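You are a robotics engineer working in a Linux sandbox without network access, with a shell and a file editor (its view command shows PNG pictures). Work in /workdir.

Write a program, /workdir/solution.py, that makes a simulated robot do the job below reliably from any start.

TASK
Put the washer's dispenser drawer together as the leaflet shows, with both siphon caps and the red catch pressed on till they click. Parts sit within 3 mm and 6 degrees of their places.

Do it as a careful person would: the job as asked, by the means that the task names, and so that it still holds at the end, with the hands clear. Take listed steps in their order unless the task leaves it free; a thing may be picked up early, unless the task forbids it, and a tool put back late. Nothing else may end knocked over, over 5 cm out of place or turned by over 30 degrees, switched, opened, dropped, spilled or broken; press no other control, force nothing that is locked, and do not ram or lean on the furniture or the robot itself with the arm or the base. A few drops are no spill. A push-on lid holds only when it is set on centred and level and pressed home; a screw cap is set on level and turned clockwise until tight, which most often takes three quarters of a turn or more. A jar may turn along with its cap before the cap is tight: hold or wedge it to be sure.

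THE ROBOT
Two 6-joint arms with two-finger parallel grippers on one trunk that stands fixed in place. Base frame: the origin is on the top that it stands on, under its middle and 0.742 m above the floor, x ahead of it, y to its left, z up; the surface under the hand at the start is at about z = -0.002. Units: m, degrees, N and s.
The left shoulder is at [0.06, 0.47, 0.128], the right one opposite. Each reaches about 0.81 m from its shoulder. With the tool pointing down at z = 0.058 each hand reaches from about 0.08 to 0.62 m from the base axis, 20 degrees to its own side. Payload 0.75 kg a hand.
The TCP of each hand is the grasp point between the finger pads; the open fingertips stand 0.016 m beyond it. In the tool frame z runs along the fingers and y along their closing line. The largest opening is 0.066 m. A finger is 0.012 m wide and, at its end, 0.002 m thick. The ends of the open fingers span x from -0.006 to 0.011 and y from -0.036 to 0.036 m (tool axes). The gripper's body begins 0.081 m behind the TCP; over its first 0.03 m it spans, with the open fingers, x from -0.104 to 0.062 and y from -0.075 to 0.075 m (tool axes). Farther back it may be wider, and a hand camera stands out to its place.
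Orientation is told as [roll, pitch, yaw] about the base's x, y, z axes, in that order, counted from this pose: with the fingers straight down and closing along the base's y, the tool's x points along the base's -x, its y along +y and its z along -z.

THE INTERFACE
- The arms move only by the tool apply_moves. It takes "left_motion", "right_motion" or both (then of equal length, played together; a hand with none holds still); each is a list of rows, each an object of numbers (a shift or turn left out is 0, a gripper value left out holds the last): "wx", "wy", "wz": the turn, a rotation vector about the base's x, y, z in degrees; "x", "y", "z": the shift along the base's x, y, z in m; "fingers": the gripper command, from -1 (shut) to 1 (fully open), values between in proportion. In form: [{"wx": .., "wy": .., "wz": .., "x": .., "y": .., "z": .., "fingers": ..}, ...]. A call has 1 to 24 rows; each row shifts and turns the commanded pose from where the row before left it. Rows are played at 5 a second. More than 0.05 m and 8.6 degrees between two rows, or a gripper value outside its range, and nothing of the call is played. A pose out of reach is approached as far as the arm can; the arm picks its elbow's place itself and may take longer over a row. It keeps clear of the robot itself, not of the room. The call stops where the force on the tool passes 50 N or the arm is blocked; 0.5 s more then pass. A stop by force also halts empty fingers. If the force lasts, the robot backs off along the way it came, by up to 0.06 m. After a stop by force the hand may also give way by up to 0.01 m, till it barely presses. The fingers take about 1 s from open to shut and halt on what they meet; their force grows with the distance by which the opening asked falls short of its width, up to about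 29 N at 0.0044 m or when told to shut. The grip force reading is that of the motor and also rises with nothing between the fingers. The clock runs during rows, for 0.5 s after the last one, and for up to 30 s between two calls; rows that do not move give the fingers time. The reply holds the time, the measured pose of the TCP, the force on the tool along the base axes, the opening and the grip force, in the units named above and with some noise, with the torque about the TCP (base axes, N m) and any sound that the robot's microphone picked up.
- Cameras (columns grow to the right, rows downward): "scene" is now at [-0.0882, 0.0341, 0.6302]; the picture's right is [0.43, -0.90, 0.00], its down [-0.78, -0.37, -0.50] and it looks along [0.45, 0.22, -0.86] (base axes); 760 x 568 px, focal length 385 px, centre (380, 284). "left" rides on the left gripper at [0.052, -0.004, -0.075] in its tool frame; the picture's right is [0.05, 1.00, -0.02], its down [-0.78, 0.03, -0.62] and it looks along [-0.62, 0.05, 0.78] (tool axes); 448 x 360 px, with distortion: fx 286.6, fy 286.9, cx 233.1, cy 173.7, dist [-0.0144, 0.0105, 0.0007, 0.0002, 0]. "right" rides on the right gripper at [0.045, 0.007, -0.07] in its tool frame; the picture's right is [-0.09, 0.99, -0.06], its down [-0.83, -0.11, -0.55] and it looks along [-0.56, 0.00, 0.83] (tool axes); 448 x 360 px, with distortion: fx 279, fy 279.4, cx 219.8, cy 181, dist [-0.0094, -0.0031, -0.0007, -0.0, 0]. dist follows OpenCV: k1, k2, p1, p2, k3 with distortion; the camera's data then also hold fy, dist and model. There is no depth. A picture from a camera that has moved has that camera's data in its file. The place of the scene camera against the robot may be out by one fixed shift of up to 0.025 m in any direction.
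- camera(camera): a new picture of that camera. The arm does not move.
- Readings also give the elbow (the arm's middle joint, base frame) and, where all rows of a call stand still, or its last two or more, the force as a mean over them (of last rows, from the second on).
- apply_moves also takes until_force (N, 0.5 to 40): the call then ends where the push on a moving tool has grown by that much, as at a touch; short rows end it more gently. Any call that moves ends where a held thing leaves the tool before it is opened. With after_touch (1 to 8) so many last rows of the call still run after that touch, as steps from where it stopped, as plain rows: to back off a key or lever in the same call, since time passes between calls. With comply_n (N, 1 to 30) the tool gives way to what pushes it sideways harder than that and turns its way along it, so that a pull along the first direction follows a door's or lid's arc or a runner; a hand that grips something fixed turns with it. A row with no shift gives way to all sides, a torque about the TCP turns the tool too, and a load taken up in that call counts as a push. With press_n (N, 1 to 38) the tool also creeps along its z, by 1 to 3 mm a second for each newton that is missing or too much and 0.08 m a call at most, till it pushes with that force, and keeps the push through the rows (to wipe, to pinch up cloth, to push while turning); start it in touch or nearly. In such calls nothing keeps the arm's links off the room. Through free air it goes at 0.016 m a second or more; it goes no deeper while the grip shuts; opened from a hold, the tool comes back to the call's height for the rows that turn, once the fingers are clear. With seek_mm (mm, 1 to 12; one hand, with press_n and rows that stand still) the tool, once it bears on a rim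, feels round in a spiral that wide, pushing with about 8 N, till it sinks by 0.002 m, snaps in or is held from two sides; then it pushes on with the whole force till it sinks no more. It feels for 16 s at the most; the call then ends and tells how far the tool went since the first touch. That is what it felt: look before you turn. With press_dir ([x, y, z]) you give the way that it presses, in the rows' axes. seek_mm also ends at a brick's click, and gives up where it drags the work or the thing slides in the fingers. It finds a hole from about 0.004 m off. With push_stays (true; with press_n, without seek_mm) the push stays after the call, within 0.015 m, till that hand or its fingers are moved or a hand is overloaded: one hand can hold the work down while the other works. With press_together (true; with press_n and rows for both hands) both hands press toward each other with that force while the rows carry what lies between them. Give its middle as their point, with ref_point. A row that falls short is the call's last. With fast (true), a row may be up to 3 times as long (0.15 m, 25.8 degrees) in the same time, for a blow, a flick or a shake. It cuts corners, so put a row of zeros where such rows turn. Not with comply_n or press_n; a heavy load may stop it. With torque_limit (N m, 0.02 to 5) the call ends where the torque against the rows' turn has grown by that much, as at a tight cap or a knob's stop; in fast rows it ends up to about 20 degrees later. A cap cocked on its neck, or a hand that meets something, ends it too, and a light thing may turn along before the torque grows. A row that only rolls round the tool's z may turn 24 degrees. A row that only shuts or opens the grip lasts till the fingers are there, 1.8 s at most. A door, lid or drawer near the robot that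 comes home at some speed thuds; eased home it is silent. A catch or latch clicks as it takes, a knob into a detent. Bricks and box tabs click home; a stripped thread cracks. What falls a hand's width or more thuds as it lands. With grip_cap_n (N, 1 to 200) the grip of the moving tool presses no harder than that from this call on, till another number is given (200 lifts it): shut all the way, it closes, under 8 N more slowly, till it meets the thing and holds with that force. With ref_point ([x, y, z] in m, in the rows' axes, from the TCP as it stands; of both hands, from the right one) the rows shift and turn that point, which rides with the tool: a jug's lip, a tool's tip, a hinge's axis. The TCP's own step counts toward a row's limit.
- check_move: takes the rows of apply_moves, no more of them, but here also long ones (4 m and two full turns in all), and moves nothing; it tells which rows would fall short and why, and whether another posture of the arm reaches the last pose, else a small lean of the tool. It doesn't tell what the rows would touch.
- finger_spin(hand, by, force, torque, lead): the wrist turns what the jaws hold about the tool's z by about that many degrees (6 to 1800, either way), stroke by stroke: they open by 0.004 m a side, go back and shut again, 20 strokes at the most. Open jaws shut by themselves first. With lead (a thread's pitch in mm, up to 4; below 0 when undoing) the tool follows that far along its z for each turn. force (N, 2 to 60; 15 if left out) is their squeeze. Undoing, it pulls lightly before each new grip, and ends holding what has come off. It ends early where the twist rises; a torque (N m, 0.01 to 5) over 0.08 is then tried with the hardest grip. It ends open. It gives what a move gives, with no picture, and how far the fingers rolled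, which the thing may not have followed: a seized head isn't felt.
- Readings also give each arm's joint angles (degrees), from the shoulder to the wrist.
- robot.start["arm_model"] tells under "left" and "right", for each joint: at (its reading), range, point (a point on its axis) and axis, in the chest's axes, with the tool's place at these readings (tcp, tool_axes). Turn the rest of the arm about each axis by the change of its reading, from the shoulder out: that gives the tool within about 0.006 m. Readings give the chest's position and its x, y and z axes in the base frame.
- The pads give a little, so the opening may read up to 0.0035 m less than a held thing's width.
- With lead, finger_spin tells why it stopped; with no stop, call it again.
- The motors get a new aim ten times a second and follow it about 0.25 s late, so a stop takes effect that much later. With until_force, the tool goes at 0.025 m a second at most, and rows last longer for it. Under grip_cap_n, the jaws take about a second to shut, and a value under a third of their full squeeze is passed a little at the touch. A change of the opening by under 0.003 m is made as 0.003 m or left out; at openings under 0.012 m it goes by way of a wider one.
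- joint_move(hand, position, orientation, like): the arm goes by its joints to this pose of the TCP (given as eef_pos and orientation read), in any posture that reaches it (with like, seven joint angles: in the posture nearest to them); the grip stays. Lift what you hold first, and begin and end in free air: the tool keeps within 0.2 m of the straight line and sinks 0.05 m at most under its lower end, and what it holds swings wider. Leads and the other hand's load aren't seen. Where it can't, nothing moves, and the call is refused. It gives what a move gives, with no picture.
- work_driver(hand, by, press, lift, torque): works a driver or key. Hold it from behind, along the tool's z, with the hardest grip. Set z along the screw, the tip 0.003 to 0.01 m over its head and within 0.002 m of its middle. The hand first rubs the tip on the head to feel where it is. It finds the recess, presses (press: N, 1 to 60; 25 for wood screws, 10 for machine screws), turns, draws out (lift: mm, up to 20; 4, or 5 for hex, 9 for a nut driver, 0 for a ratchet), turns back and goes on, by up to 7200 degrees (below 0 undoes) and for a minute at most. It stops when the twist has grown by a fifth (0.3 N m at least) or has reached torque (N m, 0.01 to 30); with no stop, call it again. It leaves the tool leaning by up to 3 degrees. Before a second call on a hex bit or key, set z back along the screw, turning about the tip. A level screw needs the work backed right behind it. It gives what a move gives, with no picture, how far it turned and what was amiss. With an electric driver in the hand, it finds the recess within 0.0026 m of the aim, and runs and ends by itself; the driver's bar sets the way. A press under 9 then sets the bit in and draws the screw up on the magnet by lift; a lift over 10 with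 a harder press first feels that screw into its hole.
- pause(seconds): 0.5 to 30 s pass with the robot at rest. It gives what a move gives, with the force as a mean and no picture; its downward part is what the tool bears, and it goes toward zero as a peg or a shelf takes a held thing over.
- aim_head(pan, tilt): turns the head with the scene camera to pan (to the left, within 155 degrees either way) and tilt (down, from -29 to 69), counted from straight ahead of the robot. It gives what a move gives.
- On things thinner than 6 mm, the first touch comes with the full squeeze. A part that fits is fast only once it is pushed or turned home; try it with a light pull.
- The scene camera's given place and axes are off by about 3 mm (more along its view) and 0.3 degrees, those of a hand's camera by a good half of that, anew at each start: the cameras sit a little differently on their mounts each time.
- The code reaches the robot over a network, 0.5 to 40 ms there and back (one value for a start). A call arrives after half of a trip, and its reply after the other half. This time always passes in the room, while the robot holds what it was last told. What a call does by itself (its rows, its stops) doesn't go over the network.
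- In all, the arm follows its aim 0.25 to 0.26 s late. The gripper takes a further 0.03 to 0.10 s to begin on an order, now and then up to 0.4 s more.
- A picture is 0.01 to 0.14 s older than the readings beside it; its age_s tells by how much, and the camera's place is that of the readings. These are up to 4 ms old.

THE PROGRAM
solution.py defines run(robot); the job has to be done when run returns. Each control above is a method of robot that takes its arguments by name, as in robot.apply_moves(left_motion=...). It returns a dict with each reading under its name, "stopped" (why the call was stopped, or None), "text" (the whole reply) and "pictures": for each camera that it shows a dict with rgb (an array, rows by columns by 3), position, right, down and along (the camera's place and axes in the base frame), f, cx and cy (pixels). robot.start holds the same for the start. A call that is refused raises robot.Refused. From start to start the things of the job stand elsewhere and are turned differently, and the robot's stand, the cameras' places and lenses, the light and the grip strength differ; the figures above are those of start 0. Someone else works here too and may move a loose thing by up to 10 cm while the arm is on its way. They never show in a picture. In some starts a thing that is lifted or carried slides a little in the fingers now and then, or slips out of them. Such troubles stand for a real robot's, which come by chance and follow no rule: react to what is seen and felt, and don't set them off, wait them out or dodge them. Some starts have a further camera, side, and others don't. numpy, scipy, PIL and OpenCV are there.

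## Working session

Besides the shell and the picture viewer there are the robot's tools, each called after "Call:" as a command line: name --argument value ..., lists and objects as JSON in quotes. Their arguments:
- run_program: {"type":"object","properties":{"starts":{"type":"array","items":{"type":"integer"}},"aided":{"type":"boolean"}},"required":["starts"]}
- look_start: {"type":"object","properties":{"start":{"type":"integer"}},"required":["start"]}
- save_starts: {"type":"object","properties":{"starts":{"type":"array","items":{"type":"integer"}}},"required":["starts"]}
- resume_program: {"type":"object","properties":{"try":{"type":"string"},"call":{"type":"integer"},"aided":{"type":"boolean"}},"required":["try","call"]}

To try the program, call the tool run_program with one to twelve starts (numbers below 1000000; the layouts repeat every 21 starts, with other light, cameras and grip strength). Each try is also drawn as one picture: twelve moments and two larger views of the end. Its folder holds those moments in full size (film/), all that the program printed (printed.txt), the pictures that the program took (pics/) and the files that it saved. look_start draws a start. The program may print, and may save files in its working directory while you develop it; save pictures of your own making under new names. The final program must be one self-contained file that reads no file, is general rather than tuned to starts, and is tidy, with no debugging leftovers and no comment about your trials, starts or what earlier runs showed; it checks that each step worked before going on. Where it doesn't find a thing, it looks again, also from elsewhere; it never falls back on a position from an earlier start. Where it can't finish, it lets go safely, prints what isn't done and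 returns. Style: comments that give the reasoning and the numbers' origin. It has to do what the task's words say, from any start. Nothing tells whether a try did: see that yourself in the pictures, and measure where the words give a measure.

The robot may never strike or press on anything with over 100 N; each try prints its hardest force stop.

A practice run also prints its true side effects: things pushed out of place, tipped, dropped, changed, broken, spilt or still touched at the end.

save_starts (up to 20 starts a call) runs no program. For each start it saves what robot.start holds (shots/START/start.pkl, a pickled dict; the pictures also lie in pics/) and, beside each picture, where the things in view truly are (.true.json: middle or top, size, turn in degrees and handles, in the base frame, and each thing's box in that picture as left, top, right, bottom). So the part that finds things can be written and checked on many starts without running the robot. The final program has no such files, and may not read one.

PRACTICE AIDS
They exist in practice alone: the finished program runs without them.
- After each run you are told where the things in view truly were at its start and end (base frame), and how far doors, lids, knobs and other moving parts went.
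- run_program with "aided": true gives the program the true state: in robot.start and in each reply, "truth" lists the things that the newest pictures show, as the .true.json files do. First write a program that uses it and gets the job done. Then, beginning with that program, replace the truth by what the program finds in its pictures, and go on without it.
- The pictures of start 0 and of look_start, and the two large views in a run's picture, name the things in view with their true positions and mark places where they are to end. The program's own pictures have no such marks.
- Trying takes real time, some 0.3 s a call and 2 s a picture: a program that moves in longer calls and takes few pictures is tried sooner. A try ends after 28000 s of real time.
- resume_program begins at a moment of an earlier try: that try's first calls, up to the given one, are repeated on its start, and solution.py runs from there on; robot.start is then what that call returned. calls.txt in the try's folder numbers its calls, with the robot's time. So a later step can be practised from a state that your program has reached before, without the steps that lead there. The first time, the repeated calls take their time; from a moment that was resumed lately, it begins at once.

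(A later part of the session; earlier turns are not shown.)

```bash
cd /workdir && ls -la . src exp tmp runs | head -120 && wc src/*.py
```

```text
.:
total 48
drwxr-xr-x  9 agent agent 4096 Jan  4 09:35 .
drwxr-xr-x 22 root  root  4096 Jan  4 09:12 ..
drwxr-xr-x  2 agent agent 4096 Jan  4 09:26 exp
drwxr-xr-x  2 agent agent 4096 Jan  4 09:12 pics
drwxr-xr-x 13 agent agent 4096 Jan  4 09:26 runs
drwxr-xr-x 42 agent agent 4096 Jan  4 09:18 shots
-rw-r--r--  1 agent agent 7568 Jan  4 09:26 solution.py
drwxr-xr-x  2 agent agent 4096 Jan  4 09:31 src
drwxr-xr-x  3 agent agent 4096 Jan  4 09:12 start0
drwxr-xr-x  2 agent agent 4096 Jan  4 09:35 tmp

exp:
total 16
drwxr-xr-x 2 agent agent 4096 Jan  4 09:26 .
drwxr-xr-x 9 agent agent 4096 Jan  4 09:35 ..
-rw-r--r-- 1 agent agent 1844 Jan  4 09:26 fingers.py
-rw-r--r-- 1 agent agent 2861 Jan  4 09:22 views.py

runs:
total 52
drwxr-xr-x 13 agent agent 4096 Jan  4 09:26 .
drwxr-xr-x  9 agent agent 4096 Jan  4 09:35 ..
drwxr-xr-x  3 agent agent 4096 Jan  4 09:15 002_start1
drwxr-xr-x  4 agent agent 4096 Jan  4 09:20 004_start20
drwxr-xr-x  4 agent agent 4096 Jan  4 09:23 005_start0
drwxr-xr-x  4 agent agent 4096 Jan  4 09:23 005_start16
drwxr-xr-x  4 agent agent 4096 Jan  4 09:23 005_start19
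drwxr-xr-x  4 agent agent 4096 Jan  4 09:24 005_start20
drwxr-xr-x  4 agent agent 4096 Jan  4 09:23 005_start4
drwxr-xr-x  4 agent agent 4096 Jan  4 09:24 005_start41
drwxr-xr-x  4 agent agent 4096 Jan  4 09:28 006_start0
drwxr-xr-x  4 agent agent 4096 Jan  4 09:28 006_start20
drwxr-xr-x  4 agent agent 4096 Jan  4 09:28 006_start9

src:
total 40
drwxr-xr-x 2 agent agent  4096 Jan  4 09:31 .
drwxr-xr-x 9 agent agent  4096 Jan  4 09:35 ..
-rw-r--r-- 1 agent agent  5724 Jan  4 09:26 a_geom.py
-rw-r--r-- 1 agent agent  5973 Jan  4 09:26 b_shape.py
-rw-r--r-- 1 agent agent   786 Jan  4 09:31 c_models.py
-rw-r--r-- 1 agent agent 10711 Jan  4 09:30 d_picture.py

tmp:
total 19396
drwxr-xr-x 2 agent agent    4096 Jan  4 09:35 .
drwxr-xr-x 9 agent agent    4096 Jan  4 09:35 ..
-rw-r--r-- 1 agent agent  697626 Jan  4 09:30 a.png
-rw-r--r-- 1 agent agent    2110 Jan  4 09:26 ba0.py
-rw-r--r-- 1 agent agent  279652 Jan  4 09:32 c_cap.png
-rw-r--r-- 1 agent agent  184502 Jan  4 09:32 c_catch.png
-rw-r--r-- 1 agent agent 2266508 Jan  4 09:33 c_drawer.png
-rw-r--r-- 1 agent agent  957491 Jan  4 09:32 c_gate.png
-rw-r--r-- 1 agent agent  687971 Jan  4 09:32 c_insert.png
-rw-r--r-- 1 agent agent  926378 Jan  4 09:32 c_panel.png
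-rw-r--r-- 1 agent agent    6282 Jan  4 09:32 calib.py
-rw-r--r-- 1 agent agent    1042 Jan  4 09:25 crop.py
-rw-r--r-- 1 agent agent    2939 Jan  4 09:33 errs.py
-rw-r--r-- 1 agent agent    2468 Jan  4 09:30 fing.py
-rw-r--r-- 1 agent agent   53553 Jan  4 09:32 fits_cap.pkl
-rw-r--r-- 1 agent agent   53701 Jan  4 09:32 fits_catch.pkl
-rw-r--r-- 1 agent agent 1252085 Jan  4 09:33 fits_drawer.pkl
-rw-r--r-- 1 agent agent   73527 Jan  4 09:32 fits_gate.pkl
-rw-r--r-- 1 agent agent   54163 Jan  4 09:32 fits_insert.pkl
-rw-r--r-- 1 agent agent   71544 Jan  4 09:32 fits_panel.pkl
-rw-r--r-- 1 agent agent    1358 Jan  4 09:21 fk.py
-rw-r--r-- 1 agent agent    1125 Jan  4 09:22 leaf.py
-rw-r--r-- 1 agent agent     249 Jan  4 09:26 lib.py
-rw-r--r-- 1 agent agent     895 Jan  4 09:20 mont.py
-rw-r--r-- 1 agent agent     578 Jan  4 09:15 ov.py
-rw-r--r-- 1 agent agent 2529338 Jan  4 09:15 ov0.png
-rw-r--r-- 1 agent agent 2264490 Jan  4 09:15 ov1.png
-rw-r--r-- 1 agent agent 2582863 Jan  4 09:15 ov2.png
-rw-r--r-- 1 agent agent 2487582 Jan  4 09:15 ov3.png
-rw-r--r-- 1 agent agent 2333531 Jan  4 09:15 ov4.png
-rw-r--r-- 1 agent agent    1955 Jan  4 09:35 sag.py
-rw-r--r-- 1 agent agent    1201 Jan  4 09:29 steps.py
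-rw-r--r-- 1 agent agent     179 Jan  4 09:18 truth.py
  170   713  5724 src/a_geom.py
  124   807  5973 src/b_shape.py
   22   114   786 src/c_models.py
  202  1333 10711 src/d_picture.py
  518  2967 23194 total
```

```bash
cd /workdir && cat src/a_geom.py src/b_shape.py src/c_models.py
```

```text
import itertools
import math

import cv2
import numpy as np
from scipy import ndimage
from scipy.spatial import ConvexHull
from scipy.spatial.transform import Rotation

MM = 0.001
DEG = math.pi / 180
UP = np.array([0.0, 0.0, 1.0])


# ----------------------------------------------------------------------------------------
# Poses (4 x 4 matrices, metres and radians)
# ----------------------------------------------------------------------------------------

def unit(v):
    v = np.asarray(v, float)
    return v / (np.linalg.norm(v, axis=-1, keepdims=True) + 1e-12)


def turn(vector):
    """Rotation matrix of a rotation vector."""
    return cv2.Rodrigues(np.asarray(vector, float))[0]


def turn_vector(matrix):
    return Rotation.from_matrix(matrix).as_rotvec()


def turn_x(a):
    c, s = math.cos(a), math.sin(a)
    return np.array([[1, 0, 0], [0, c, -s], [0, s, c]])


def turn_y(a):
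    c, s = math.cos(a), math.sin(a)
    return np.array([[c, 0, s], [0, 1, 0], [-s, 0, c]])


def turn_z(a):
    c, s = math.cos(a), math.sin(a)
    return np.array([[c, -s, 0], [s, c, 0], [0, 0, 1]])


def pose(rotation=None, place=(0, 0, 0)):
    T = np.eye(4)
    if rotation is not None:
        T[:3, :3] = rotation
    T[:3, 3] = place
    return T


def inverse(T):
    return pose(T[:3, :3].T, -T[:3, :3].T @ T[:3, 3])


def apply(T, points):
    return np.asarray(points, float) @ T[:3, :3].T + T[:3, 3]


def shifted(T, by):
    return pose(T[:3, :3], T[:3, 3] + by)


def nudged(T, step):
    """T shifted by step[:3] and turned about its own origin by step[3:], in the outer axes."""
    return pose(turn(step[3:]) @ T[:3, :3], T[:3, 3] + step[:3])


def difference(A, B):
    """The step that nudges B onto A."""
    return np.r_[A[:3, 3] - B[:3, 3], turn_vector(A[:3, :3] @ B[:3, :3].T)]


def heading(v):
    return math.atan2(v[1], v[0])


def wrapped(angle, period=2 * math.pi):
    return (angle + period / 2) % period - period / 2


def cross_matrix(v):
    return np.array([[0, -v[2], v[1]], [v[2], 0, -v[0]], [-v[1], v[0], 0]])


FINGERS_DOWN = np.diag([-1.0, 1.0, -1.0])  # the tool's axes at orientation [0, 0, 0]


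def read_pose(reply, hand):
    angles = Rotation.from_euler("xyz", reply[hand + "_orientation"], degrees=True)
    return pose(angles.as_matrix() @ FINGERS_DOWN, reply[hand + "_eef_pos"])


def orientation_of(T):
    return Rotation.from_matrix(T[:3, :3] @ FINGERS_DOWN).as_euler("xyz", degrees=True)


# ----------------------------------------------------------------------------------------
# The arm's geometry
# ----------------------------------------------------------------------------------------

class Chain:
    """Waist, shoulder, elbow and a spherical wrist, with the lengths of arm_model.

    Joint vectors hold the six real joints in radians, with the left arm's mirrored signs
    undone so that one set of formulas serves both arms.
    """

    UPPER = np.array([0.05955, 0.0, 0.3])  # shoulder to elbow with the shoulder at zero
    FORE = 0.3                             # elbow to wrist
    HAND = 0.1998                          # wrist to TCP
    REAL = [0, 1, 3, 4, 5, 6]              # the third of the seven readings is a dummy

    def __init__(self, start, hand):
        model = start["arm_model"][hand]
        side = -1.0 if hand == "left" else 1.0
        self.signs = np.array([side, 1, 1, side, 1, side])
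        self.shoulder = np.array(model["point"][1]) + [0, 0, start["chest position"][2]]
        self.low, self.high = np.array(model["range"])[self.REAL].T * DEG

    def from_reading(self, angles):
        return np.array(angles)[self.REAL] * self.signs * DEG

    def to_reading(self, q):
        return np.insert(q * self.signs / DEG, 2, 0.0)

    def frames(self, q):
        """The tool's pose, and a point on and the direction of each joint's axis."""
        waist = turn_z(q[0])
        fore = waist @ turn_y(q[1] + q[2])
        rolled = fore @ turn_z(q[3])
        tool = rolled @ turn_y(q[4]) @ turn_z(q[5])
        elbow = self.shoulder + waist @ turn_y(q[1]) @ self.UPPER
        wrist = elbow + fore[:, 2] * self.FORE
        points = np.array([self.shoulder, self.shoulder, elbow, wrist, wrist, wrist])
        axes = np.array([UP, waist[:, 1], waist[:, 1], fore[:, 2], rolled[:, 1], tool[:, 2]])
        return pose(tool, wrist + tool[:, 2] * self.HAND), points, axes

    def tool(self, q):
        return self.frames(q)[0]

    def jacobian(self, q):
        T, points, axes = self.frames(q)
        return np.vstack([np.cross(axes, T[:3, 3] - points).T, axes.T])

    def joints(self, T, near=None):
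        """The elbow-up joints for a tool pose, or None where the arm is too short."""
        v = T[:3, 3] - T[:3, 2] * self.HAND - self.shoulder
        out, span = math.hypot(v[0], v[1]), np.linalg.norm(v)
        upper = np.linalg.norm(self.UPPER)
        crook = math.atan2(self.UPPER[0], self.UPPER[2])
        cos_bend = (span ** 2 - upper ** 2 - self.FORE ** 2) / (2 * upper * self.FORE)
        if abs(cos_bend) > 1:
            return None
        bend = math.acos(cos_bend)
        lean = math.atan2(out, v[2]) - math.atan2(self.FORE * math.sin(bend),
                                                  upper + self.FORE * cos_bend)
        waist = heading(v)
        W = (turn_z(waist) @ turn_y(lean + bend)).T @ T[:3, :3]
        q = np.array([waist, lean - crook, bend + crook, math.atan2(W[1, 2], W[0, 2]),
                      math.acos(np.clip(W[2, 2], -1, 1)), math.atan2(W[2, 1], -W[2, 0])])
        return q if near is None else near + wrapped(q - near)

    def room(self, q):
        """How far the joints are from their nearest limit."""
        return min((q - self.low).min(), (self.high - q).min())


# ----------------------------------------------------------------------------------------
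# Shapes: unions of convex solids with convex hollows, and the edges that a camera sees
# ----------------------------------------------------------------------------------------

def block(x, y, z, radius=0.0, axis=2, bevel=(0.0, 0.0)):
    """Corners of a box given by three ranges (one number is a range about zero).

    The edges along `axis` are rounded with `radius`; its two ends may be bevelled.
    """
    spans = [(-r, r) if np.isscalar(r) else r for r in (x, y, z)]
    (u0, u1), (v0, v1), (w0, w1) = (spans[(axis + i) % 3] for i in (1, 2, 3))
    levels = [(w0, bevel[0])] + [(w0 + bevel[0], 0)] * bool(bevel[0])
    levels += [(w1 - bevel[1], 0)] * bool(bevel[1]) + [(w1, bevel[1])]
    arc = np.linspace(0, math.pi / 2, 7 if radius > 6 else 5)
    corners = []
    for w, inset in levels:
        for k, (u, v) in enumerate([(u1, v1), (u0, v1), (u0, v0), (u1, v0)]):
            out = np.array([(1, -1, -1, 1)[k], (1, 1, -1, -1)[k]])
            if radius:
                a = arc + k * math.pi / 2
                ring = (u, v) - out * radius + (radius - inset) * np.c_[np.cos(a), np.sin(a)]
            else:
                ring = [(u, v) - out * inset]
            corners += [np.roll([p[0], p[1], w], axis + 1) for p in ring]
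    return np.array(corners)


def rod(radius, z, bevel=(0.0, 0.0)):
    return block(radius, radius, z, radius, 2, bevel)


def hull_of(corners):
    """Face planes of a convex solid, and its edges as (corner, corner, normal, normal)."""
    hull = ConvexHull(corners)
    edges = []
    for i, triangle in enumerate(hull.simplices):
        for k, j in enumerate(hull.neighbors[i]):
            n, m = hull.equations[i, :3], hull.equations[j, :3]
            if i < j and n @ m < 0.9999:
                edges.append((triangle[k - 1], triangle[k - 2], n, m))
    first = np.unique(hull.equations.round(5) + 0.0, axis=0, return_index=True)[1]
    return hull.equations[first], edges


def ray_span(planes, origins, ways):
    """Where rays enter and leave a convex solid (enter > leave for a miss)."""
    height = origins @ planes[:, :3].T + planes[:, 3]
    slope = ways @ planes[:, :3].T
    slope = np.where(np.abs(slope) < 1e-9, 1e-9, slope)
    t = -height / slope
    return np.where(slope < 0, t, -np.inf).max(1), np.where(slope > 0, t, np.inf).min(1)


class Shape:
    """A part at its nominal size. `solids` are (corners, hollow, hollow, ...) in mm."""

    def __init__(self, solids, spacing):
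        self.solids, edges, corners = [], [], []
        for solid in solids:
            planes = []
            for n, part in enumerate(solid):
                faces, rims = hull_of(part * MM)
                base = sum(map(len, corners))
                corners.append(part * MM)
                if n:
                    # A hollow opens where it shares a face with its solid; only the
                    # edges round that mouth are convex and show well.
                    shared = np.abs(faces[:, None] - planes[0]).max(2).min(1) < 1e-5
                    mouths, faces = faces[shared, :3], faces[~shared]
                    rims = [(a, b, u, -v) for a, b, p, q in rims for u, v in ((p, q), (q, p))
                            if (mouths @ u > 0.9999).any()]
                planes.append(faces)
                edges += [(a + base, b + base, u, v) for a, b, u, v in rims]
            self.solids.append(planes)
        self.corners = np.vstack(corners)
        self.low, self.high = self.corners.min(0), self.corners.max(0)
        self.middle = (self.low + self.high) / 2
        self._sample(edges, spacing * MM)

    def _sample(self, edges, spacing):
        rows = []
        for a, b, u, v in edges:
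            length = np.linalg.norm(self.corners[b] - self.corners[a])
            n = max(1, round(length / spacing))
            rows += [(a, b, (i + 0.5) / n, length / n, *u, *v) for i in range(n)]
        rows = np.array(rows)
        a, b = self.corners[rows[:, 0].astype(int)], self.corners[rows[:, 1].astype(int)]
        points, u, v = a + (b - a) * rows[:, 2:3], rows[:, 4:7], rows[:, 7:10]
        # An edge is real only if both of its faces border on air, not on another solid.
        back = 0.1 * MM * unit(u - v * np.sum(u * v, 1, keepdims=True))
        across = 0.1 * MM * unit(v - u * np.sum(u * v, 1, keepdims=True))
        real = ~self.holds(points + 0.2 * MM * u - across) & ~self.holds(points + 0.2 * MM * v - back)
        self.rows = rows[real]
        self.points, self.along, self.length = points[real], unit(b - a)[real], rows[real, 3]
        self.normals = np.stack([u[real], v[real]], 1)
        self.sharp = np.sum(u * v, 1)[real] < 0.6

    def holds(self, points):
        result = np.zeros(len(points), bool)
        for planes in self.solids:
            within = [(points @ p[:, :3].T + p[:, 3]).max(1) < 0 for p in planes]
            result |= within[0] & ~np.any(within[1:], axis=0)
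        return result

    def blocks(self, origins, ways, lengths):
        """Which rays run through more than a graze of material."""
        result = np.zeros(len(origins), bool)
        for planes in self.solids:
            enter, leave = ray_span(planes[0], origins, ways)
            enter, leave = np.maximum(enter, 0), np.minimum(leave, lengths)
            hit = np.flatnonzero(leave - enter > 0.2 * MM)
            enter, leave = enter[hit], leave[hit]
            depth = leave - enter
            for hollow in planes[1:] if len(hit) else ():
                a, b = ray_span(hollow, origins[hit], ways[hit])
                depth -= np.maximum(np.minimum(b, leave) - np.maximum(a, enter), 0)
            result[hit[depth > 0.2 * MM]] = True
        return result

    def distance(self, points):
        """Roughly how far points are outside (hollows count as filled)."""
        return np.min([(points @ p[0][:, :3].T + p[0][:, 3]).max(1) for p in self.solids], axis=0)


class Model:
    def __init__(self, solids, spacing, paints, lit):
        self.shape = Shape(solids, spacing)
        self.paints, self.lit = np.float32(paints), lit


WHITE = [(0.55, -0.1, 0.55)]
ORANGE = [(1.0, -0.45, -0.35)]
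BLUE = [(-0.55, -0.25, 1.0)]
GREY = [(0.8, -1.6, 0.8), (-0.3, -0.3, -0.3), (-0.7, 0.0, 0.7)]

FINGER_END = np.array([(x, y, 16.5) for x in (-0.5, 9.5) for y in (0, 1.6)] + [
    (-19.4, 5.2, -35.5), (19.5, 5.2, -35.5), (-14, 18.7, -21.5), (16.9, 18.7, -21.5)]) * MM
FINGER_ROOT = np.vstack([block((-14, 17), (4, 19), (-62, -21.5)),
                         block((-19, 20), (5, 45), (-62, -50))]) * MM


def finger_solids(width):
    return [(part + [0, width / 2, 0]) * [1, side, 1]
            for side in (1, -1) for part in (FINGER_END, FINGER_ROOT)]
```

```bash
cd /workdir && cat src/d_picture.py && cat tmp/calib.py tmp/lib.py tmp/mont.py tmp/truth.py
```

```text
# ----------------------------------------------------------------------------------------
# Pictures, and fitting a model's edges to them
# ----------------------------------------------------------------------------------------

def pixels_at(image, uv):
    """Bilinear look-up; uv has the shape (rows, columns, 2)."""
    return cv2.remap(image, uv.astype(np.float32), None, cv2.INTER_LINEAR,
                     borderMode=cv2.BORDER_CONSTANT)


class Picture:
    def __init__(self, data):
        self.rgb = data["rgb"]
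        self.size = np.array(self.rgb.shape[1::-1])
        self.focal = np.array([data["f"], data.get("fy", data["f"])])
        self.centre = np.array([data["cx"], data["cy"]])
        self.lens = np.array(data.get("dist", np.zeros(5)), float)
        axes = np.c_[data["right"], data["down"], data["along"]]
        self.told = pose(Rotation.from_matrix(axes).as_matrix(), data["position"])
        self.hidden = np.zeros(self.rgb.shape[:2], np.uint8)
        self._slopes = {}

    def project(self, points):
        """Pixels of points given in the camera's frame (OpenCV's lens model)."""
        xy = np.clip(points[..., :2] / np.maximum(points[..., 2:], 2 * MM), -30, 30)
        x, y = xy[..., 0], xy[..., 1]
        r2 = np.minimum(x * x + y * y, 1.6)
        k1, k2, p1, p2, k3 = self.lens
        radial = 1 + r2 * (k1 + r2 * (k2 + r2 * k3))
        bent = np.stack([x * radial + 2 * p1 * x * y + p2 * (r2 + 2 * x * x),
                         y * radial + 2 * p2 * x * y + p1 * (r2 + 2 * y * y)], -1)
        return bent * self.focal + self.centre

    def rays(self, uv):
        uv = np.asarray(uv, float)
        points = np.concatenate([(uv - self.centre) / self.focal, np.ones(uv.shape[:-1] + (1,))], -1)
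        for _ in range(3):
            points[..., :2] += (uv - self.project(points)) / self.focal
        return unit(points)

    def hide(self, corners, margin):
        """Mark what a convex solid (corners in the camera's frame) covers."""
        outline = cv2.convexHull(self.project(corners).round().astype(np.int32))
        cv2.fillConvexPoly(self.hidden, outline, 1)
        cv2.polylines(self.hidden, [outline], True, 1, 2 * margin)

    def shows(self, uv, border=3):
        within = np.all((uv > border) & (uv < self.size - 1 - border), -1)
        at = np.clip(uv, 0, self.size - 1).round().astype(int)
        return within & (self.hidden[at[..., 1], at[..., 0]] == 0)

    def slopes(self, blur):
        """Colour gradients in units of a step's height, relative to the local brightness."""
        if blur not in self._slopes:
            image = self.rgb.astype(np.float32)
            smooth = cv2.GaussianBlur(image, (0, 0), blur)
            level = cv2.blur(cv2.dilate(smooth.max(2), np.ones((9, 9))), (41, 41)) + 40
            gain = (2.5 * math.hypot(blur, 1.2) / 8 / level * (self.hidden == 0))[..., None]
            self._slopes[blur] = [cv2.Sobel(smooth, cv2.CV_32F, dx, 1 - dx) * gain for dx in (1, 0)]
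        return self._slopes[blur]


BRIGHTER = np.array([0.33, 0.33, 0.33])


class Outline:
    """The edges of a model that a picture should show, the model being at T in the camera's frame.

    `others` are (model, pose) of things that may stand in front of it. The normals point from
    an edge's marked side (the part, or its lit top face) to the other side.
    """

    def __init__(self, picture, model, scale, T, others=(), thin=1):
        shape = model.shape
        eye = inverse(T)[:3, 3] / scale
        sight = eye - shape.points
        facing = np.einsum("nkj,nj->nk", shape.normals, unit(sight))
        front = facing > 0
        index = np.flatnonzero((front[:, 0] != front[:, 1]) | (shape.sharp & front[:, 0]))[::thin]
        far = np.linalg.norm(sight[index], axis=1)
        index = index[~shape.blocks(shape.points[index], unit(sight[index]), far)]
        points = apply(T, shape.points[index] * scale)
        seen = picture.shows(picture.project(points)) & (points[:, 2] > 20 * MM)
        for other, U in others:
            local = apply(inverse(U), points[seen]) / scale
            way = inverse(U)[:3, 3] / scale - local
            seen[seen] = ~other.shape.blocks(local, unit(way), np.linalg.norm(way, axis=1))
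        self.share = shape.length[index[seen]].sum() / max(shape.length[index].sum(), 1e-9)
        self.index = index = index[seen]
        self.points, points = shape.points[index] * scale, points[seen]
        self.uv = picture.project(points)

        def drawn(way):
            return (picture.project(points + way @ T[:3, :3].T * 1e-5) - self.uv) * 1e5

        along = drawn(shape.along[index])
        self.length = np.linalg.norm(along, axis=1) * shape.length[index] * scale * thin
        self.normal = unit(along[:, ::-1] * [1, -1])
        u, v = shape.normals[index, 0], shape.normals[index, 1]
        contour = front[index, 0] != front[index, 1]
        beyond = shape.points[index] + unit(u + v) * 0.3 * MM
        self.rim = contour & ~shape.blocks(beyond, -unit(sight[index]), np.full(len(index), 1.0))
        top = (shape.normals[index, :, 2] > 0.9) & (facing[index] > 0.1)
        self.lit = ~self.rim & top.any(1)
        outward = np.where(contour[:, None], u + v, np.where(top[:, :1], v, u))
        self.normal *= np.where(np.sum(drawn(outward) * self.normal, 1) < 0, -1, 1)[:, None]
        # Other creases and steps show only faintly, and either way round.
        self.weight = self.length * np.where(self.rim, 1.0, np.where(self.lit, model.lit, 0.15))
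        self.paints, self.picture = model.paints, picture

    def response(self, uv, blur):
        """How well the picture at uv (samples x trials x 2) shows each sample's edge."""
        dx, dy = (pixels_at(slope, uv) for slope in self.picture.slopes(blur))
        normal = self.normal.astype(np.float32)
        fall = -(dx * normal[:, None, :1] + dy * normal[:, None, 1:])
        result = fall @ BRIGHTER.astype(np.float32)
        faint = ~self.rim & ~self.lit
        result[faint] = np.abs(result[faint])
        result[self.rim] = (fall[self.rim] @ self.paints.T).max(2)
        return np.maximum(result, 0)

    def best_shift(self, reach, blur=2.0):
        """The shift within `reach` pixels that lays the outline best on the picture's edges."""
        steps = np.arange(-(reach // 2.5), reach // 2.5 + 1) * 2.5
        shifts = np.array([(a, b) for a in steps for b in steps if math.hypot(a, b) <= reach])
        strength = self.response(self.uv[:, None] + shifts, blur)
        score = self.weight @ (strength / (strength + 0.15)) / self.weight.sum()
        score *= 1 - 0.15 * np.sum(shifts ** 2, 1) / reach ** 2
        return shifts[score.argmax()], score.max()

    def matches(self, reach, blur):
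        """Offset along each normal to the likeliest edge, and that edge's strength."""
        steps = np.arange(-reach - 1, reach + 1.01, 0.5)
        r = self.response(self.uv[:, None] + self.normal[:, None] * steps[:, None], blur)
        before, here, after = r[:, :-4], r[:, 2:-2], r[:, 4:]
        peak = (here >= r[:, 1:-3]) & (here > r[:, 3:-1])
        merit = peak * here / (here + 0.25) * np.exp(-(steps[2:-2] / reach) ** 2)
        n, k = np.arange(len(r)), merit.argmax(1)
        bend = np.minimum(before[n, k] - 2 * here[n, k] + after[n, k], -1e-6)
        offset = steps[k + 2] + np.clip((before[n, k] - after[n, k]) / (2 * bend), -0.5, 0.5)
        return offset, here[n, k] * peak[n, k]


class Fit:
    """A model's pose in the camera's frame, found by pulling its edges onto the picture's.

    `spread` is the covariance of the guess (shift, turn; camera's axes). Afterwards `support`
    is the part of the outline that lies on edges, `evidence` its length in pixels, and
    `information` and `pull` are the picture's normal equations at `pose`.
    """

    NOISE = 0.35     # pixels, for each STRETCH pixels of edge: neighbours err alike
    STRETCH = 20.0

    def __init__(self, picture, model, scale, guess, spread, others=(), start=None,
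                 reaches=(7, 5, 3, 2, 2)):
        self.pose = guess if start is None else start
        self.support = self.evidence = self.share = 0.0
        stiffness = np.linalg.inv(spread)
        for reach in reaches:
            outline = Outline(picture, model, scale, self.pose, others, 2 if reach > 4 else 1)
            if len(outline.uv) < 8:
                self.support = self.evidence = 0.0
                return
            offset, strength = outline.matches(reach, 1.3 if reach > 4 else 0.7)
            aims = outline.uv + outline.normal * offset[:, None]
            clear = strength ** 2 / (strength ** 2 + 0.06 ** 2)
            for width in (reach, reach / 2, reach / 3, reach / 3):
                points = apply(self.pose, outline.points)
                miss = np.sum((aims - picture.project(points)) * outline.normal, 1)
                side = outline.normal * picture.focal / points[:, 2:]
                move = np.c_[side, -np.sum(side * points[:, :2], 1) / points[:, 2]]
                J = np.c_[move, np.cross(points - self.pose[:3, 3], move)]
                agree = clear / (1 + (miss / (0.6 + width)) ** 2) ** 2
                w = outline.weight * agree / (self.STRETCH * self.NOISE ** 2)
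                self.information, pull = J.T @ (J * w[:, None]), J.T @ (w * miss)
                step = np.linalg.solve(self.information + stiffness,
                                       pull + stiffness @ difference(guess, self.pose))
                self.pose, self.pull = nudged(self.pose, step), pull - self.information @ step
        self.outline, self.aims, self.agree = outline, aims, agree
        self.evidence, self.share = outline.weight @ agree, outline.share
        self.support = self.evidence / outline.weight.sum()
        away = difference(self.pose, guess)
        self.surprise = away @ stiffness @ away


def search_fit(picture, model, scale, guess, spread, others=()):
    """A fit from a guess that may be many pixels off: slide the whole outline first."""
    middle = apply(guess, model.shape.middle * scale)
    lever = np.c_[np.eye(3), -cross_matrix(middle - guess[:3, 3])]
    to_pixels = picture.focal[:, None] / middle[2] * np.c_[np.eye(2), -middle[:2] / middle[2]] @ lever
    scatter = to_pixels @ spread @ to_pixels.T
    reach = min(3 * math.sqrt(np.linalg.eigvalsh(scatter)[1]), 60)
    start = guess
    if reach > 5:
        outline = Outline(picture, model, scale, guess, others, 2)
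        if len(outline.uv) >= 8:
            shift = outline.best_shift(reach)[0]
            start = nudged(guess, spread @ to_pixels.T @ np.linalg.solve(scatter + np.eye(2), shift))
    return Fit(picture, model, scale, guess, spread, others, start)
from lib import *
from types import SimpleNamespace as NS
def drawer(p):
    yi=p.yf+p.tf;w=p.w
    return [(block(p.b,(p.yf,93.5),(0,p.h),bevel=(p.bv,0)),block((-p.b+w,p.xd-w/2),(yi,93.5-w),(3,p.h)),block((p.xd+w/2,p.b-w),(yi,p.y1-w/2),(3,p.h)),block((p.xd+w/2,p.b-w),(p.y1+w/2,p.y2-w/2),(3,p.h)),block((p.xd+w/2,p.b-w),(p.y2+w/2,93.5-w),(3,p.h))),
     (block(p.b,(p.yf,yi),(p.h,p.hf)),),(block(p.tw,(p.yt,p.yt+p.tt),(p.t0,p.th),4,1),),(block(30,(p.yt+p.tt,p.yf),(8,p.th-4)),),
     (block((p.xp-p.pw,p.xp+p.pw),(p.yp-p.pt,p.yp+p.pt),(3,p.zp),p.pt-.2),),(block((p.xp-p.gw,p.xp+p.gw),(p.yp-p.gt,p.yp+p.gt),(p.zp,p.zt),p.gt-.2,2,(0,1)),)]+[
     (block(x,(p.yg+s*p.rs-p.rt,p.yg+s*p.rs+p.rt),(3,p.rh)),) for x in((-p.b+w,-p.b+w+p.rl),(p.xd-w/2-p.rl,p.xd-w/2)) for s in(1,-1)]
def insert(p): return [(block(p.a,p.b,(0,p.h),p.r,2,(p.bv,0)),block(p.a-p.w,p.b-p.w,(3,p.h),p.ri)),(rod(p.pr,(3,p.ph),(0,p.pb)),)]
def cap(p): return [(rod(p.r,(0,p.zh)),rod(p.ri,(0,30))),(rod(p.R,(p.zh,54),(0,p.bv)),)]
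def catch(p): return [(block(14,p.t,(0,p.h),p.r,2,(0,p.bv)),block(14-p.w,p.t-p.w,(0,12),5.5))]
def gate(p): return [(block(32,p.t,(0,p.h)),),(block(p.a,p.tt,(p.z0,p.H),1.5,2,(0,1)),),(block(p.bl,p.bw,(p.bz,p.b0)),),(block(p.bl,(p.s0,p.s1),(p.b0,p.bh)),),(block(p.bl,(-p.s1,-p.s0),(p.b0,p.bh)),)]
def fascia(p): return [(block(75,(p.y0,p.y1),(0,p.h),p.r,2,(p.bv,p.b2)),),(block(p.hw,(p.hy,p.y0),(p.h0,p.h1),2.5,0),),(block(p.cw,(p.y1,p.cy),(0,p.ch)),block(p.ci,(p.y1,p.cy),(0,p.cz)))]
SP={'dispenser drawer':(drawer,dict(yf=-86.5,tf=3,b=64,h=36,xd=5.5,y1=2,y2=59,yg=23.5,xp=34,yp=75.5,zt=41,tw=38,th=50,hf=56,w=3,yt=-93.5,tt=3,t0=8,pw=13,pt=8,zp=30,gw=9,gt=4,rs=4.2,rt=1.5,rh=36,rl=4,bv=1),5,WHITE,.7,28),
'softener insert':(insert,dict(a=26.2,b=41.2,h=46,r=6,w=3,ri=3,pr=5,ph=36,bv=2,pb=1.5),4,BLUE,.6,23),
'bleach insert':(insert,dict(a=26.2,b=26.2,h=46,r=6,w=3,ri=3,pr=5,ph=36,bv=2,pb=1.5),4,ORANGE,.6,23),
'softener siphon cap':(cap,dict(r=9,zh=42,ri=6,R=12,bv=1),3,BLUE,.15,27),
'release catch':(catch,dict(t=9,h=22,r=8.5,bv=1,w=3),2,ORANGE,.15,11),
'liquid gate':(gate,dict(t=1.5,h=32,a=14,tt=4,z0=28,H=52,bl=45,bw=25,bz=-6,b0=0,s0=2.5,s1=14,bh=14),3,GREY+ORANGE,.3,26),
'fascia panel':(fascia,dict(y0=-8,y1=5.5,h=69,r=3,bv=1,b2=.5,hw=38,hy=-13,h0=12,h1=20,cw=44.5,ch=50,ci=31,cz=45,cy=13),5,WHITE,.4,34.5)}
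FIX={'softener insert':('b','h'),'bleach insert':('b','h'),'dispenser drawer':('yf','hf'),'liquid gate':('H',),'fascia panel':('y1',)}
def truepose(t,zc,s):
    R=turn_z(t['yaw']*DEG)
    if 'cap' in t['name']: R=R@turn_y(-t['tilt']*DEG)
    if 'catch' in t['name']: R=R@turn_x(90*DEG)
    return pose(R,np.array(t['centre'])-R[:,2]*zc*MM*s)
def load(runs,name):
    V=[]
    for run in runs:
        L=pickle.load(open(f'runs/{run}/log.pkl','rb'));st=L[0][2];T={t['name']:t for t in st['truth']}
        s=sum(T['dispenser drawer']['size']+T['fascia panel']['size'][:1])/.521
        for i,(n,k,r) in enumerate(L):
            if n=='camera' and k['tag']==name:
                h=k['camera'];p=Picture(r['pictures'][h]);M=inverse(read_pose(st,h))@Picture(st['pictures'][h]).told
                for F in finger_solids(.066): p.hide(apply(inverse(M),F),9)
                V.append(NS(p=p,s=s,run=run,h=h,M=M,i=i,read=read_pose(L[i-1][2],h),rep={a:b for a,b in L[i-1][2].items() if a!='pictures'},cmd=L[i-1][1],W=truepose(T[name],SP[name][5],s),ch=Chain(st,h)))
    return V
def draw(p,o,z=2,box=None):
    im=cv2.resize(p.rgb[:,:,::-1],None,fx=z,fy=z,interpolation=cv2.INTER_CUBIC)
    for q,r,l in zip(o.uv,o.rim,o.lit): cv2.circle(im,tuple((((q+.5)*z-.5)*16).round().astype(int).tolist()),12,(255,0,255) if r else (0,0,255) if l else (255,128,0),-1,cv2.LINE_AA,4)
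    if box:
        a=np.maximum(o.uv.min(0)-10,0)*z;b=(o.uv.max(0)+10)*z;im=im[int(a[1]):int(b[1]),int(a[0]):int(b[0])]
    return im
if __name__=='__main__':
  for name in [n for n in SP if any(a in n for a in sys.argv[1].split(','))]:
    build,P,sp,paints,lit,zc=SP[name];P=dict(P)
    V=load(['005_start%d'%s for s in ((20,41,19,4,0,16) if 'drawer' in name else (20,41))],name)
    keys=[k for k in P if k not in FIX.get(name,())]
    for it in range(7):
        m=Model(build(NS(**P)),sp,paints,lit);sh=m.shape
        def pts(P):
            c=np.vstack([x for s in build(NS(**P)) for x in s])*MM;a=c[sh.rows[:,0].astype(int)];b=c[sh.rows[:,1].astype(int)];return a+(b-a)*sh.rows[:,2:3]
        dP=np.stack([(pts({**P,k:P[k]+1e-3})-sh.points)/1e-3 for k in keys],2)
        H=np.eye(len(keys))*.5;g=np.zeros(len(keys))
        for v in V:
            G=inverse(v.p.told)@v.W;A=np.block([[np.eye(3),-cross_matrix(G[:3,3])],[np.zeros((3,3)),np.eye(3)]]);S=A@np.diag([.008**2]*3+[(2.5*DEG)**2]*3)@A.T
            v.f=f=search_fit(v.p,m,v.s,G,S) if it<2 or v.f.support<.4 else Fit(v.p,m,v.s,G,S,start=v.f.pose,reaches=(3,3) if it<5 else (2,2))
            v.p._slopes={}
            if f.support<.3: continue
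            o=f.outline;X=apply(f.pose,o.points);miss=np.sum((f.aims-v.p.project(X))*o.normal,1);side=o.normal*v.p.focal/X[:,2:];mv=np.c_[side,-np.sum(side*X[:,:2],1)/X[:,2]]
            J=np.c_[mv,np.cross(X-f.pose[:3,3],mv)];K=np.einsum('nj,njk->nk',mv@f.pose[:3,:3]*v.s,dP[o.index]);w=o.weight*f.agree/2.45
            St=np.linalg.inv(S);Ai=np.linalg.inv(J.T@(J*w[:,None])+St);B=J.T@(K*w[:,None])
            H+=K.T@(K*w[:,None])-B.T@Ai@B;g+=K.T@(w*miss)-B.T@Ai@(J.T@(w*miss)+St@difference(G,f.pose))
        d=np.linalg.solve(H,g)*1.5
        for k,x in zip(keys,d): P[k]+=x
        if 'catch' in name: P['r']=min(P['r'],P['t']-.1)
        for k in('bv','b2','pb'):
            if k in P: P[k]=max(P[k],.2)
    sup=np.array([v.f.support for v in V]);print(name,np.percentile(sup,[0,10,50,90]),' '.join('%s=%.2f(%.2f)'%(k,P[k],e) for k,e in zip(keys,np.sqrt(np.diag(np.linalg.inv(H))))))
    pickle.dump([dict(run=v.run,h=v.h,M=v.M,i=v.i,read=v.read,told=v.p.told,rep=v.rep,cmd=v.cmd,W=v.W,s=v.s,pose=v.f.pose,info=getattr(v.f,'information',None),sup=v.f.support) for v in V],open('tmp/fits_%s.pkl'%name.split()[-1],'wb'))
    B=sorted([v for v in V if v.f.support>0],key=lambda v:-v.f.evidence)[:8]
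    mont([draw(v.p,Outline(v.p,m,v.s,v.f.pose),1.6 if 'drawer' in name or 'fascia' in name else 2,True) for v in B],'tmp/c_%s.png'%name.split()[-1],4,1,True,[v.run[-2:]+' %d'%v.i for v in B])
import glob,pickle,sys,time,os
sys.path.insert(0,'/workdir/tmp')
for _f in sorted(glob.glob('/workdir/src/*.py')): exec(compile(open(_f).read(),_f,'exec'),globals())
from mont import mont
np.set_printoptions(precision=3,suppress=True,linewidth=200)
import sys,cv2,numpy as np
def mont(files,out,cols=3,scale=1.0,rot=True,labels=None):
    ims=[]
    for i,f in enumerate(files):
        im=cv2.imread(f) if isinstance(f,str) else f
        if rot: im=im[::-1,::-1]
        im=cv2.resize(im,None,fx=scale,fy=scale,interpolation=cv2.INTER_CUBIC if scale>1 else cv2.INTER_AREA)
        im=np.ascontiguousarray(im)
        lab=labels[i] if labels else (f.split('/')[-1][:-4] if isinstance(f,str) else str(i))
        cv2.putText(im,lab,(4,14),0,0.5,(0,255,255),1)
        ims.append(im)
    H=max(i.shape[0] for i in ims);W=max(i.shape[1] for i in ims)
    rows=(len(ims)+cols-1)//cols
    M=np.zeros((rows*H,cols*W,3),np.uint8)
    for i,im in enumerate(ims): M[i//cols*H:i//cols*H+im.shape[0],i%cols*W:i%cols*W+im.shape[1]]=im
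    cv2.imwrite(out,M)
if __name__=='__main__':
    mont(sys.argv[4:],sys.argv[1],int(sys.argv[2]),float(sys.argv[3]))
import json,glob
def truth(s):
    T={}
    for f in glob.glob(f'/workdir/shots/{s}/pics/*.true.json'):
        for t in json.load(open(f))['things']: T[t['name']]=t
    return T
```

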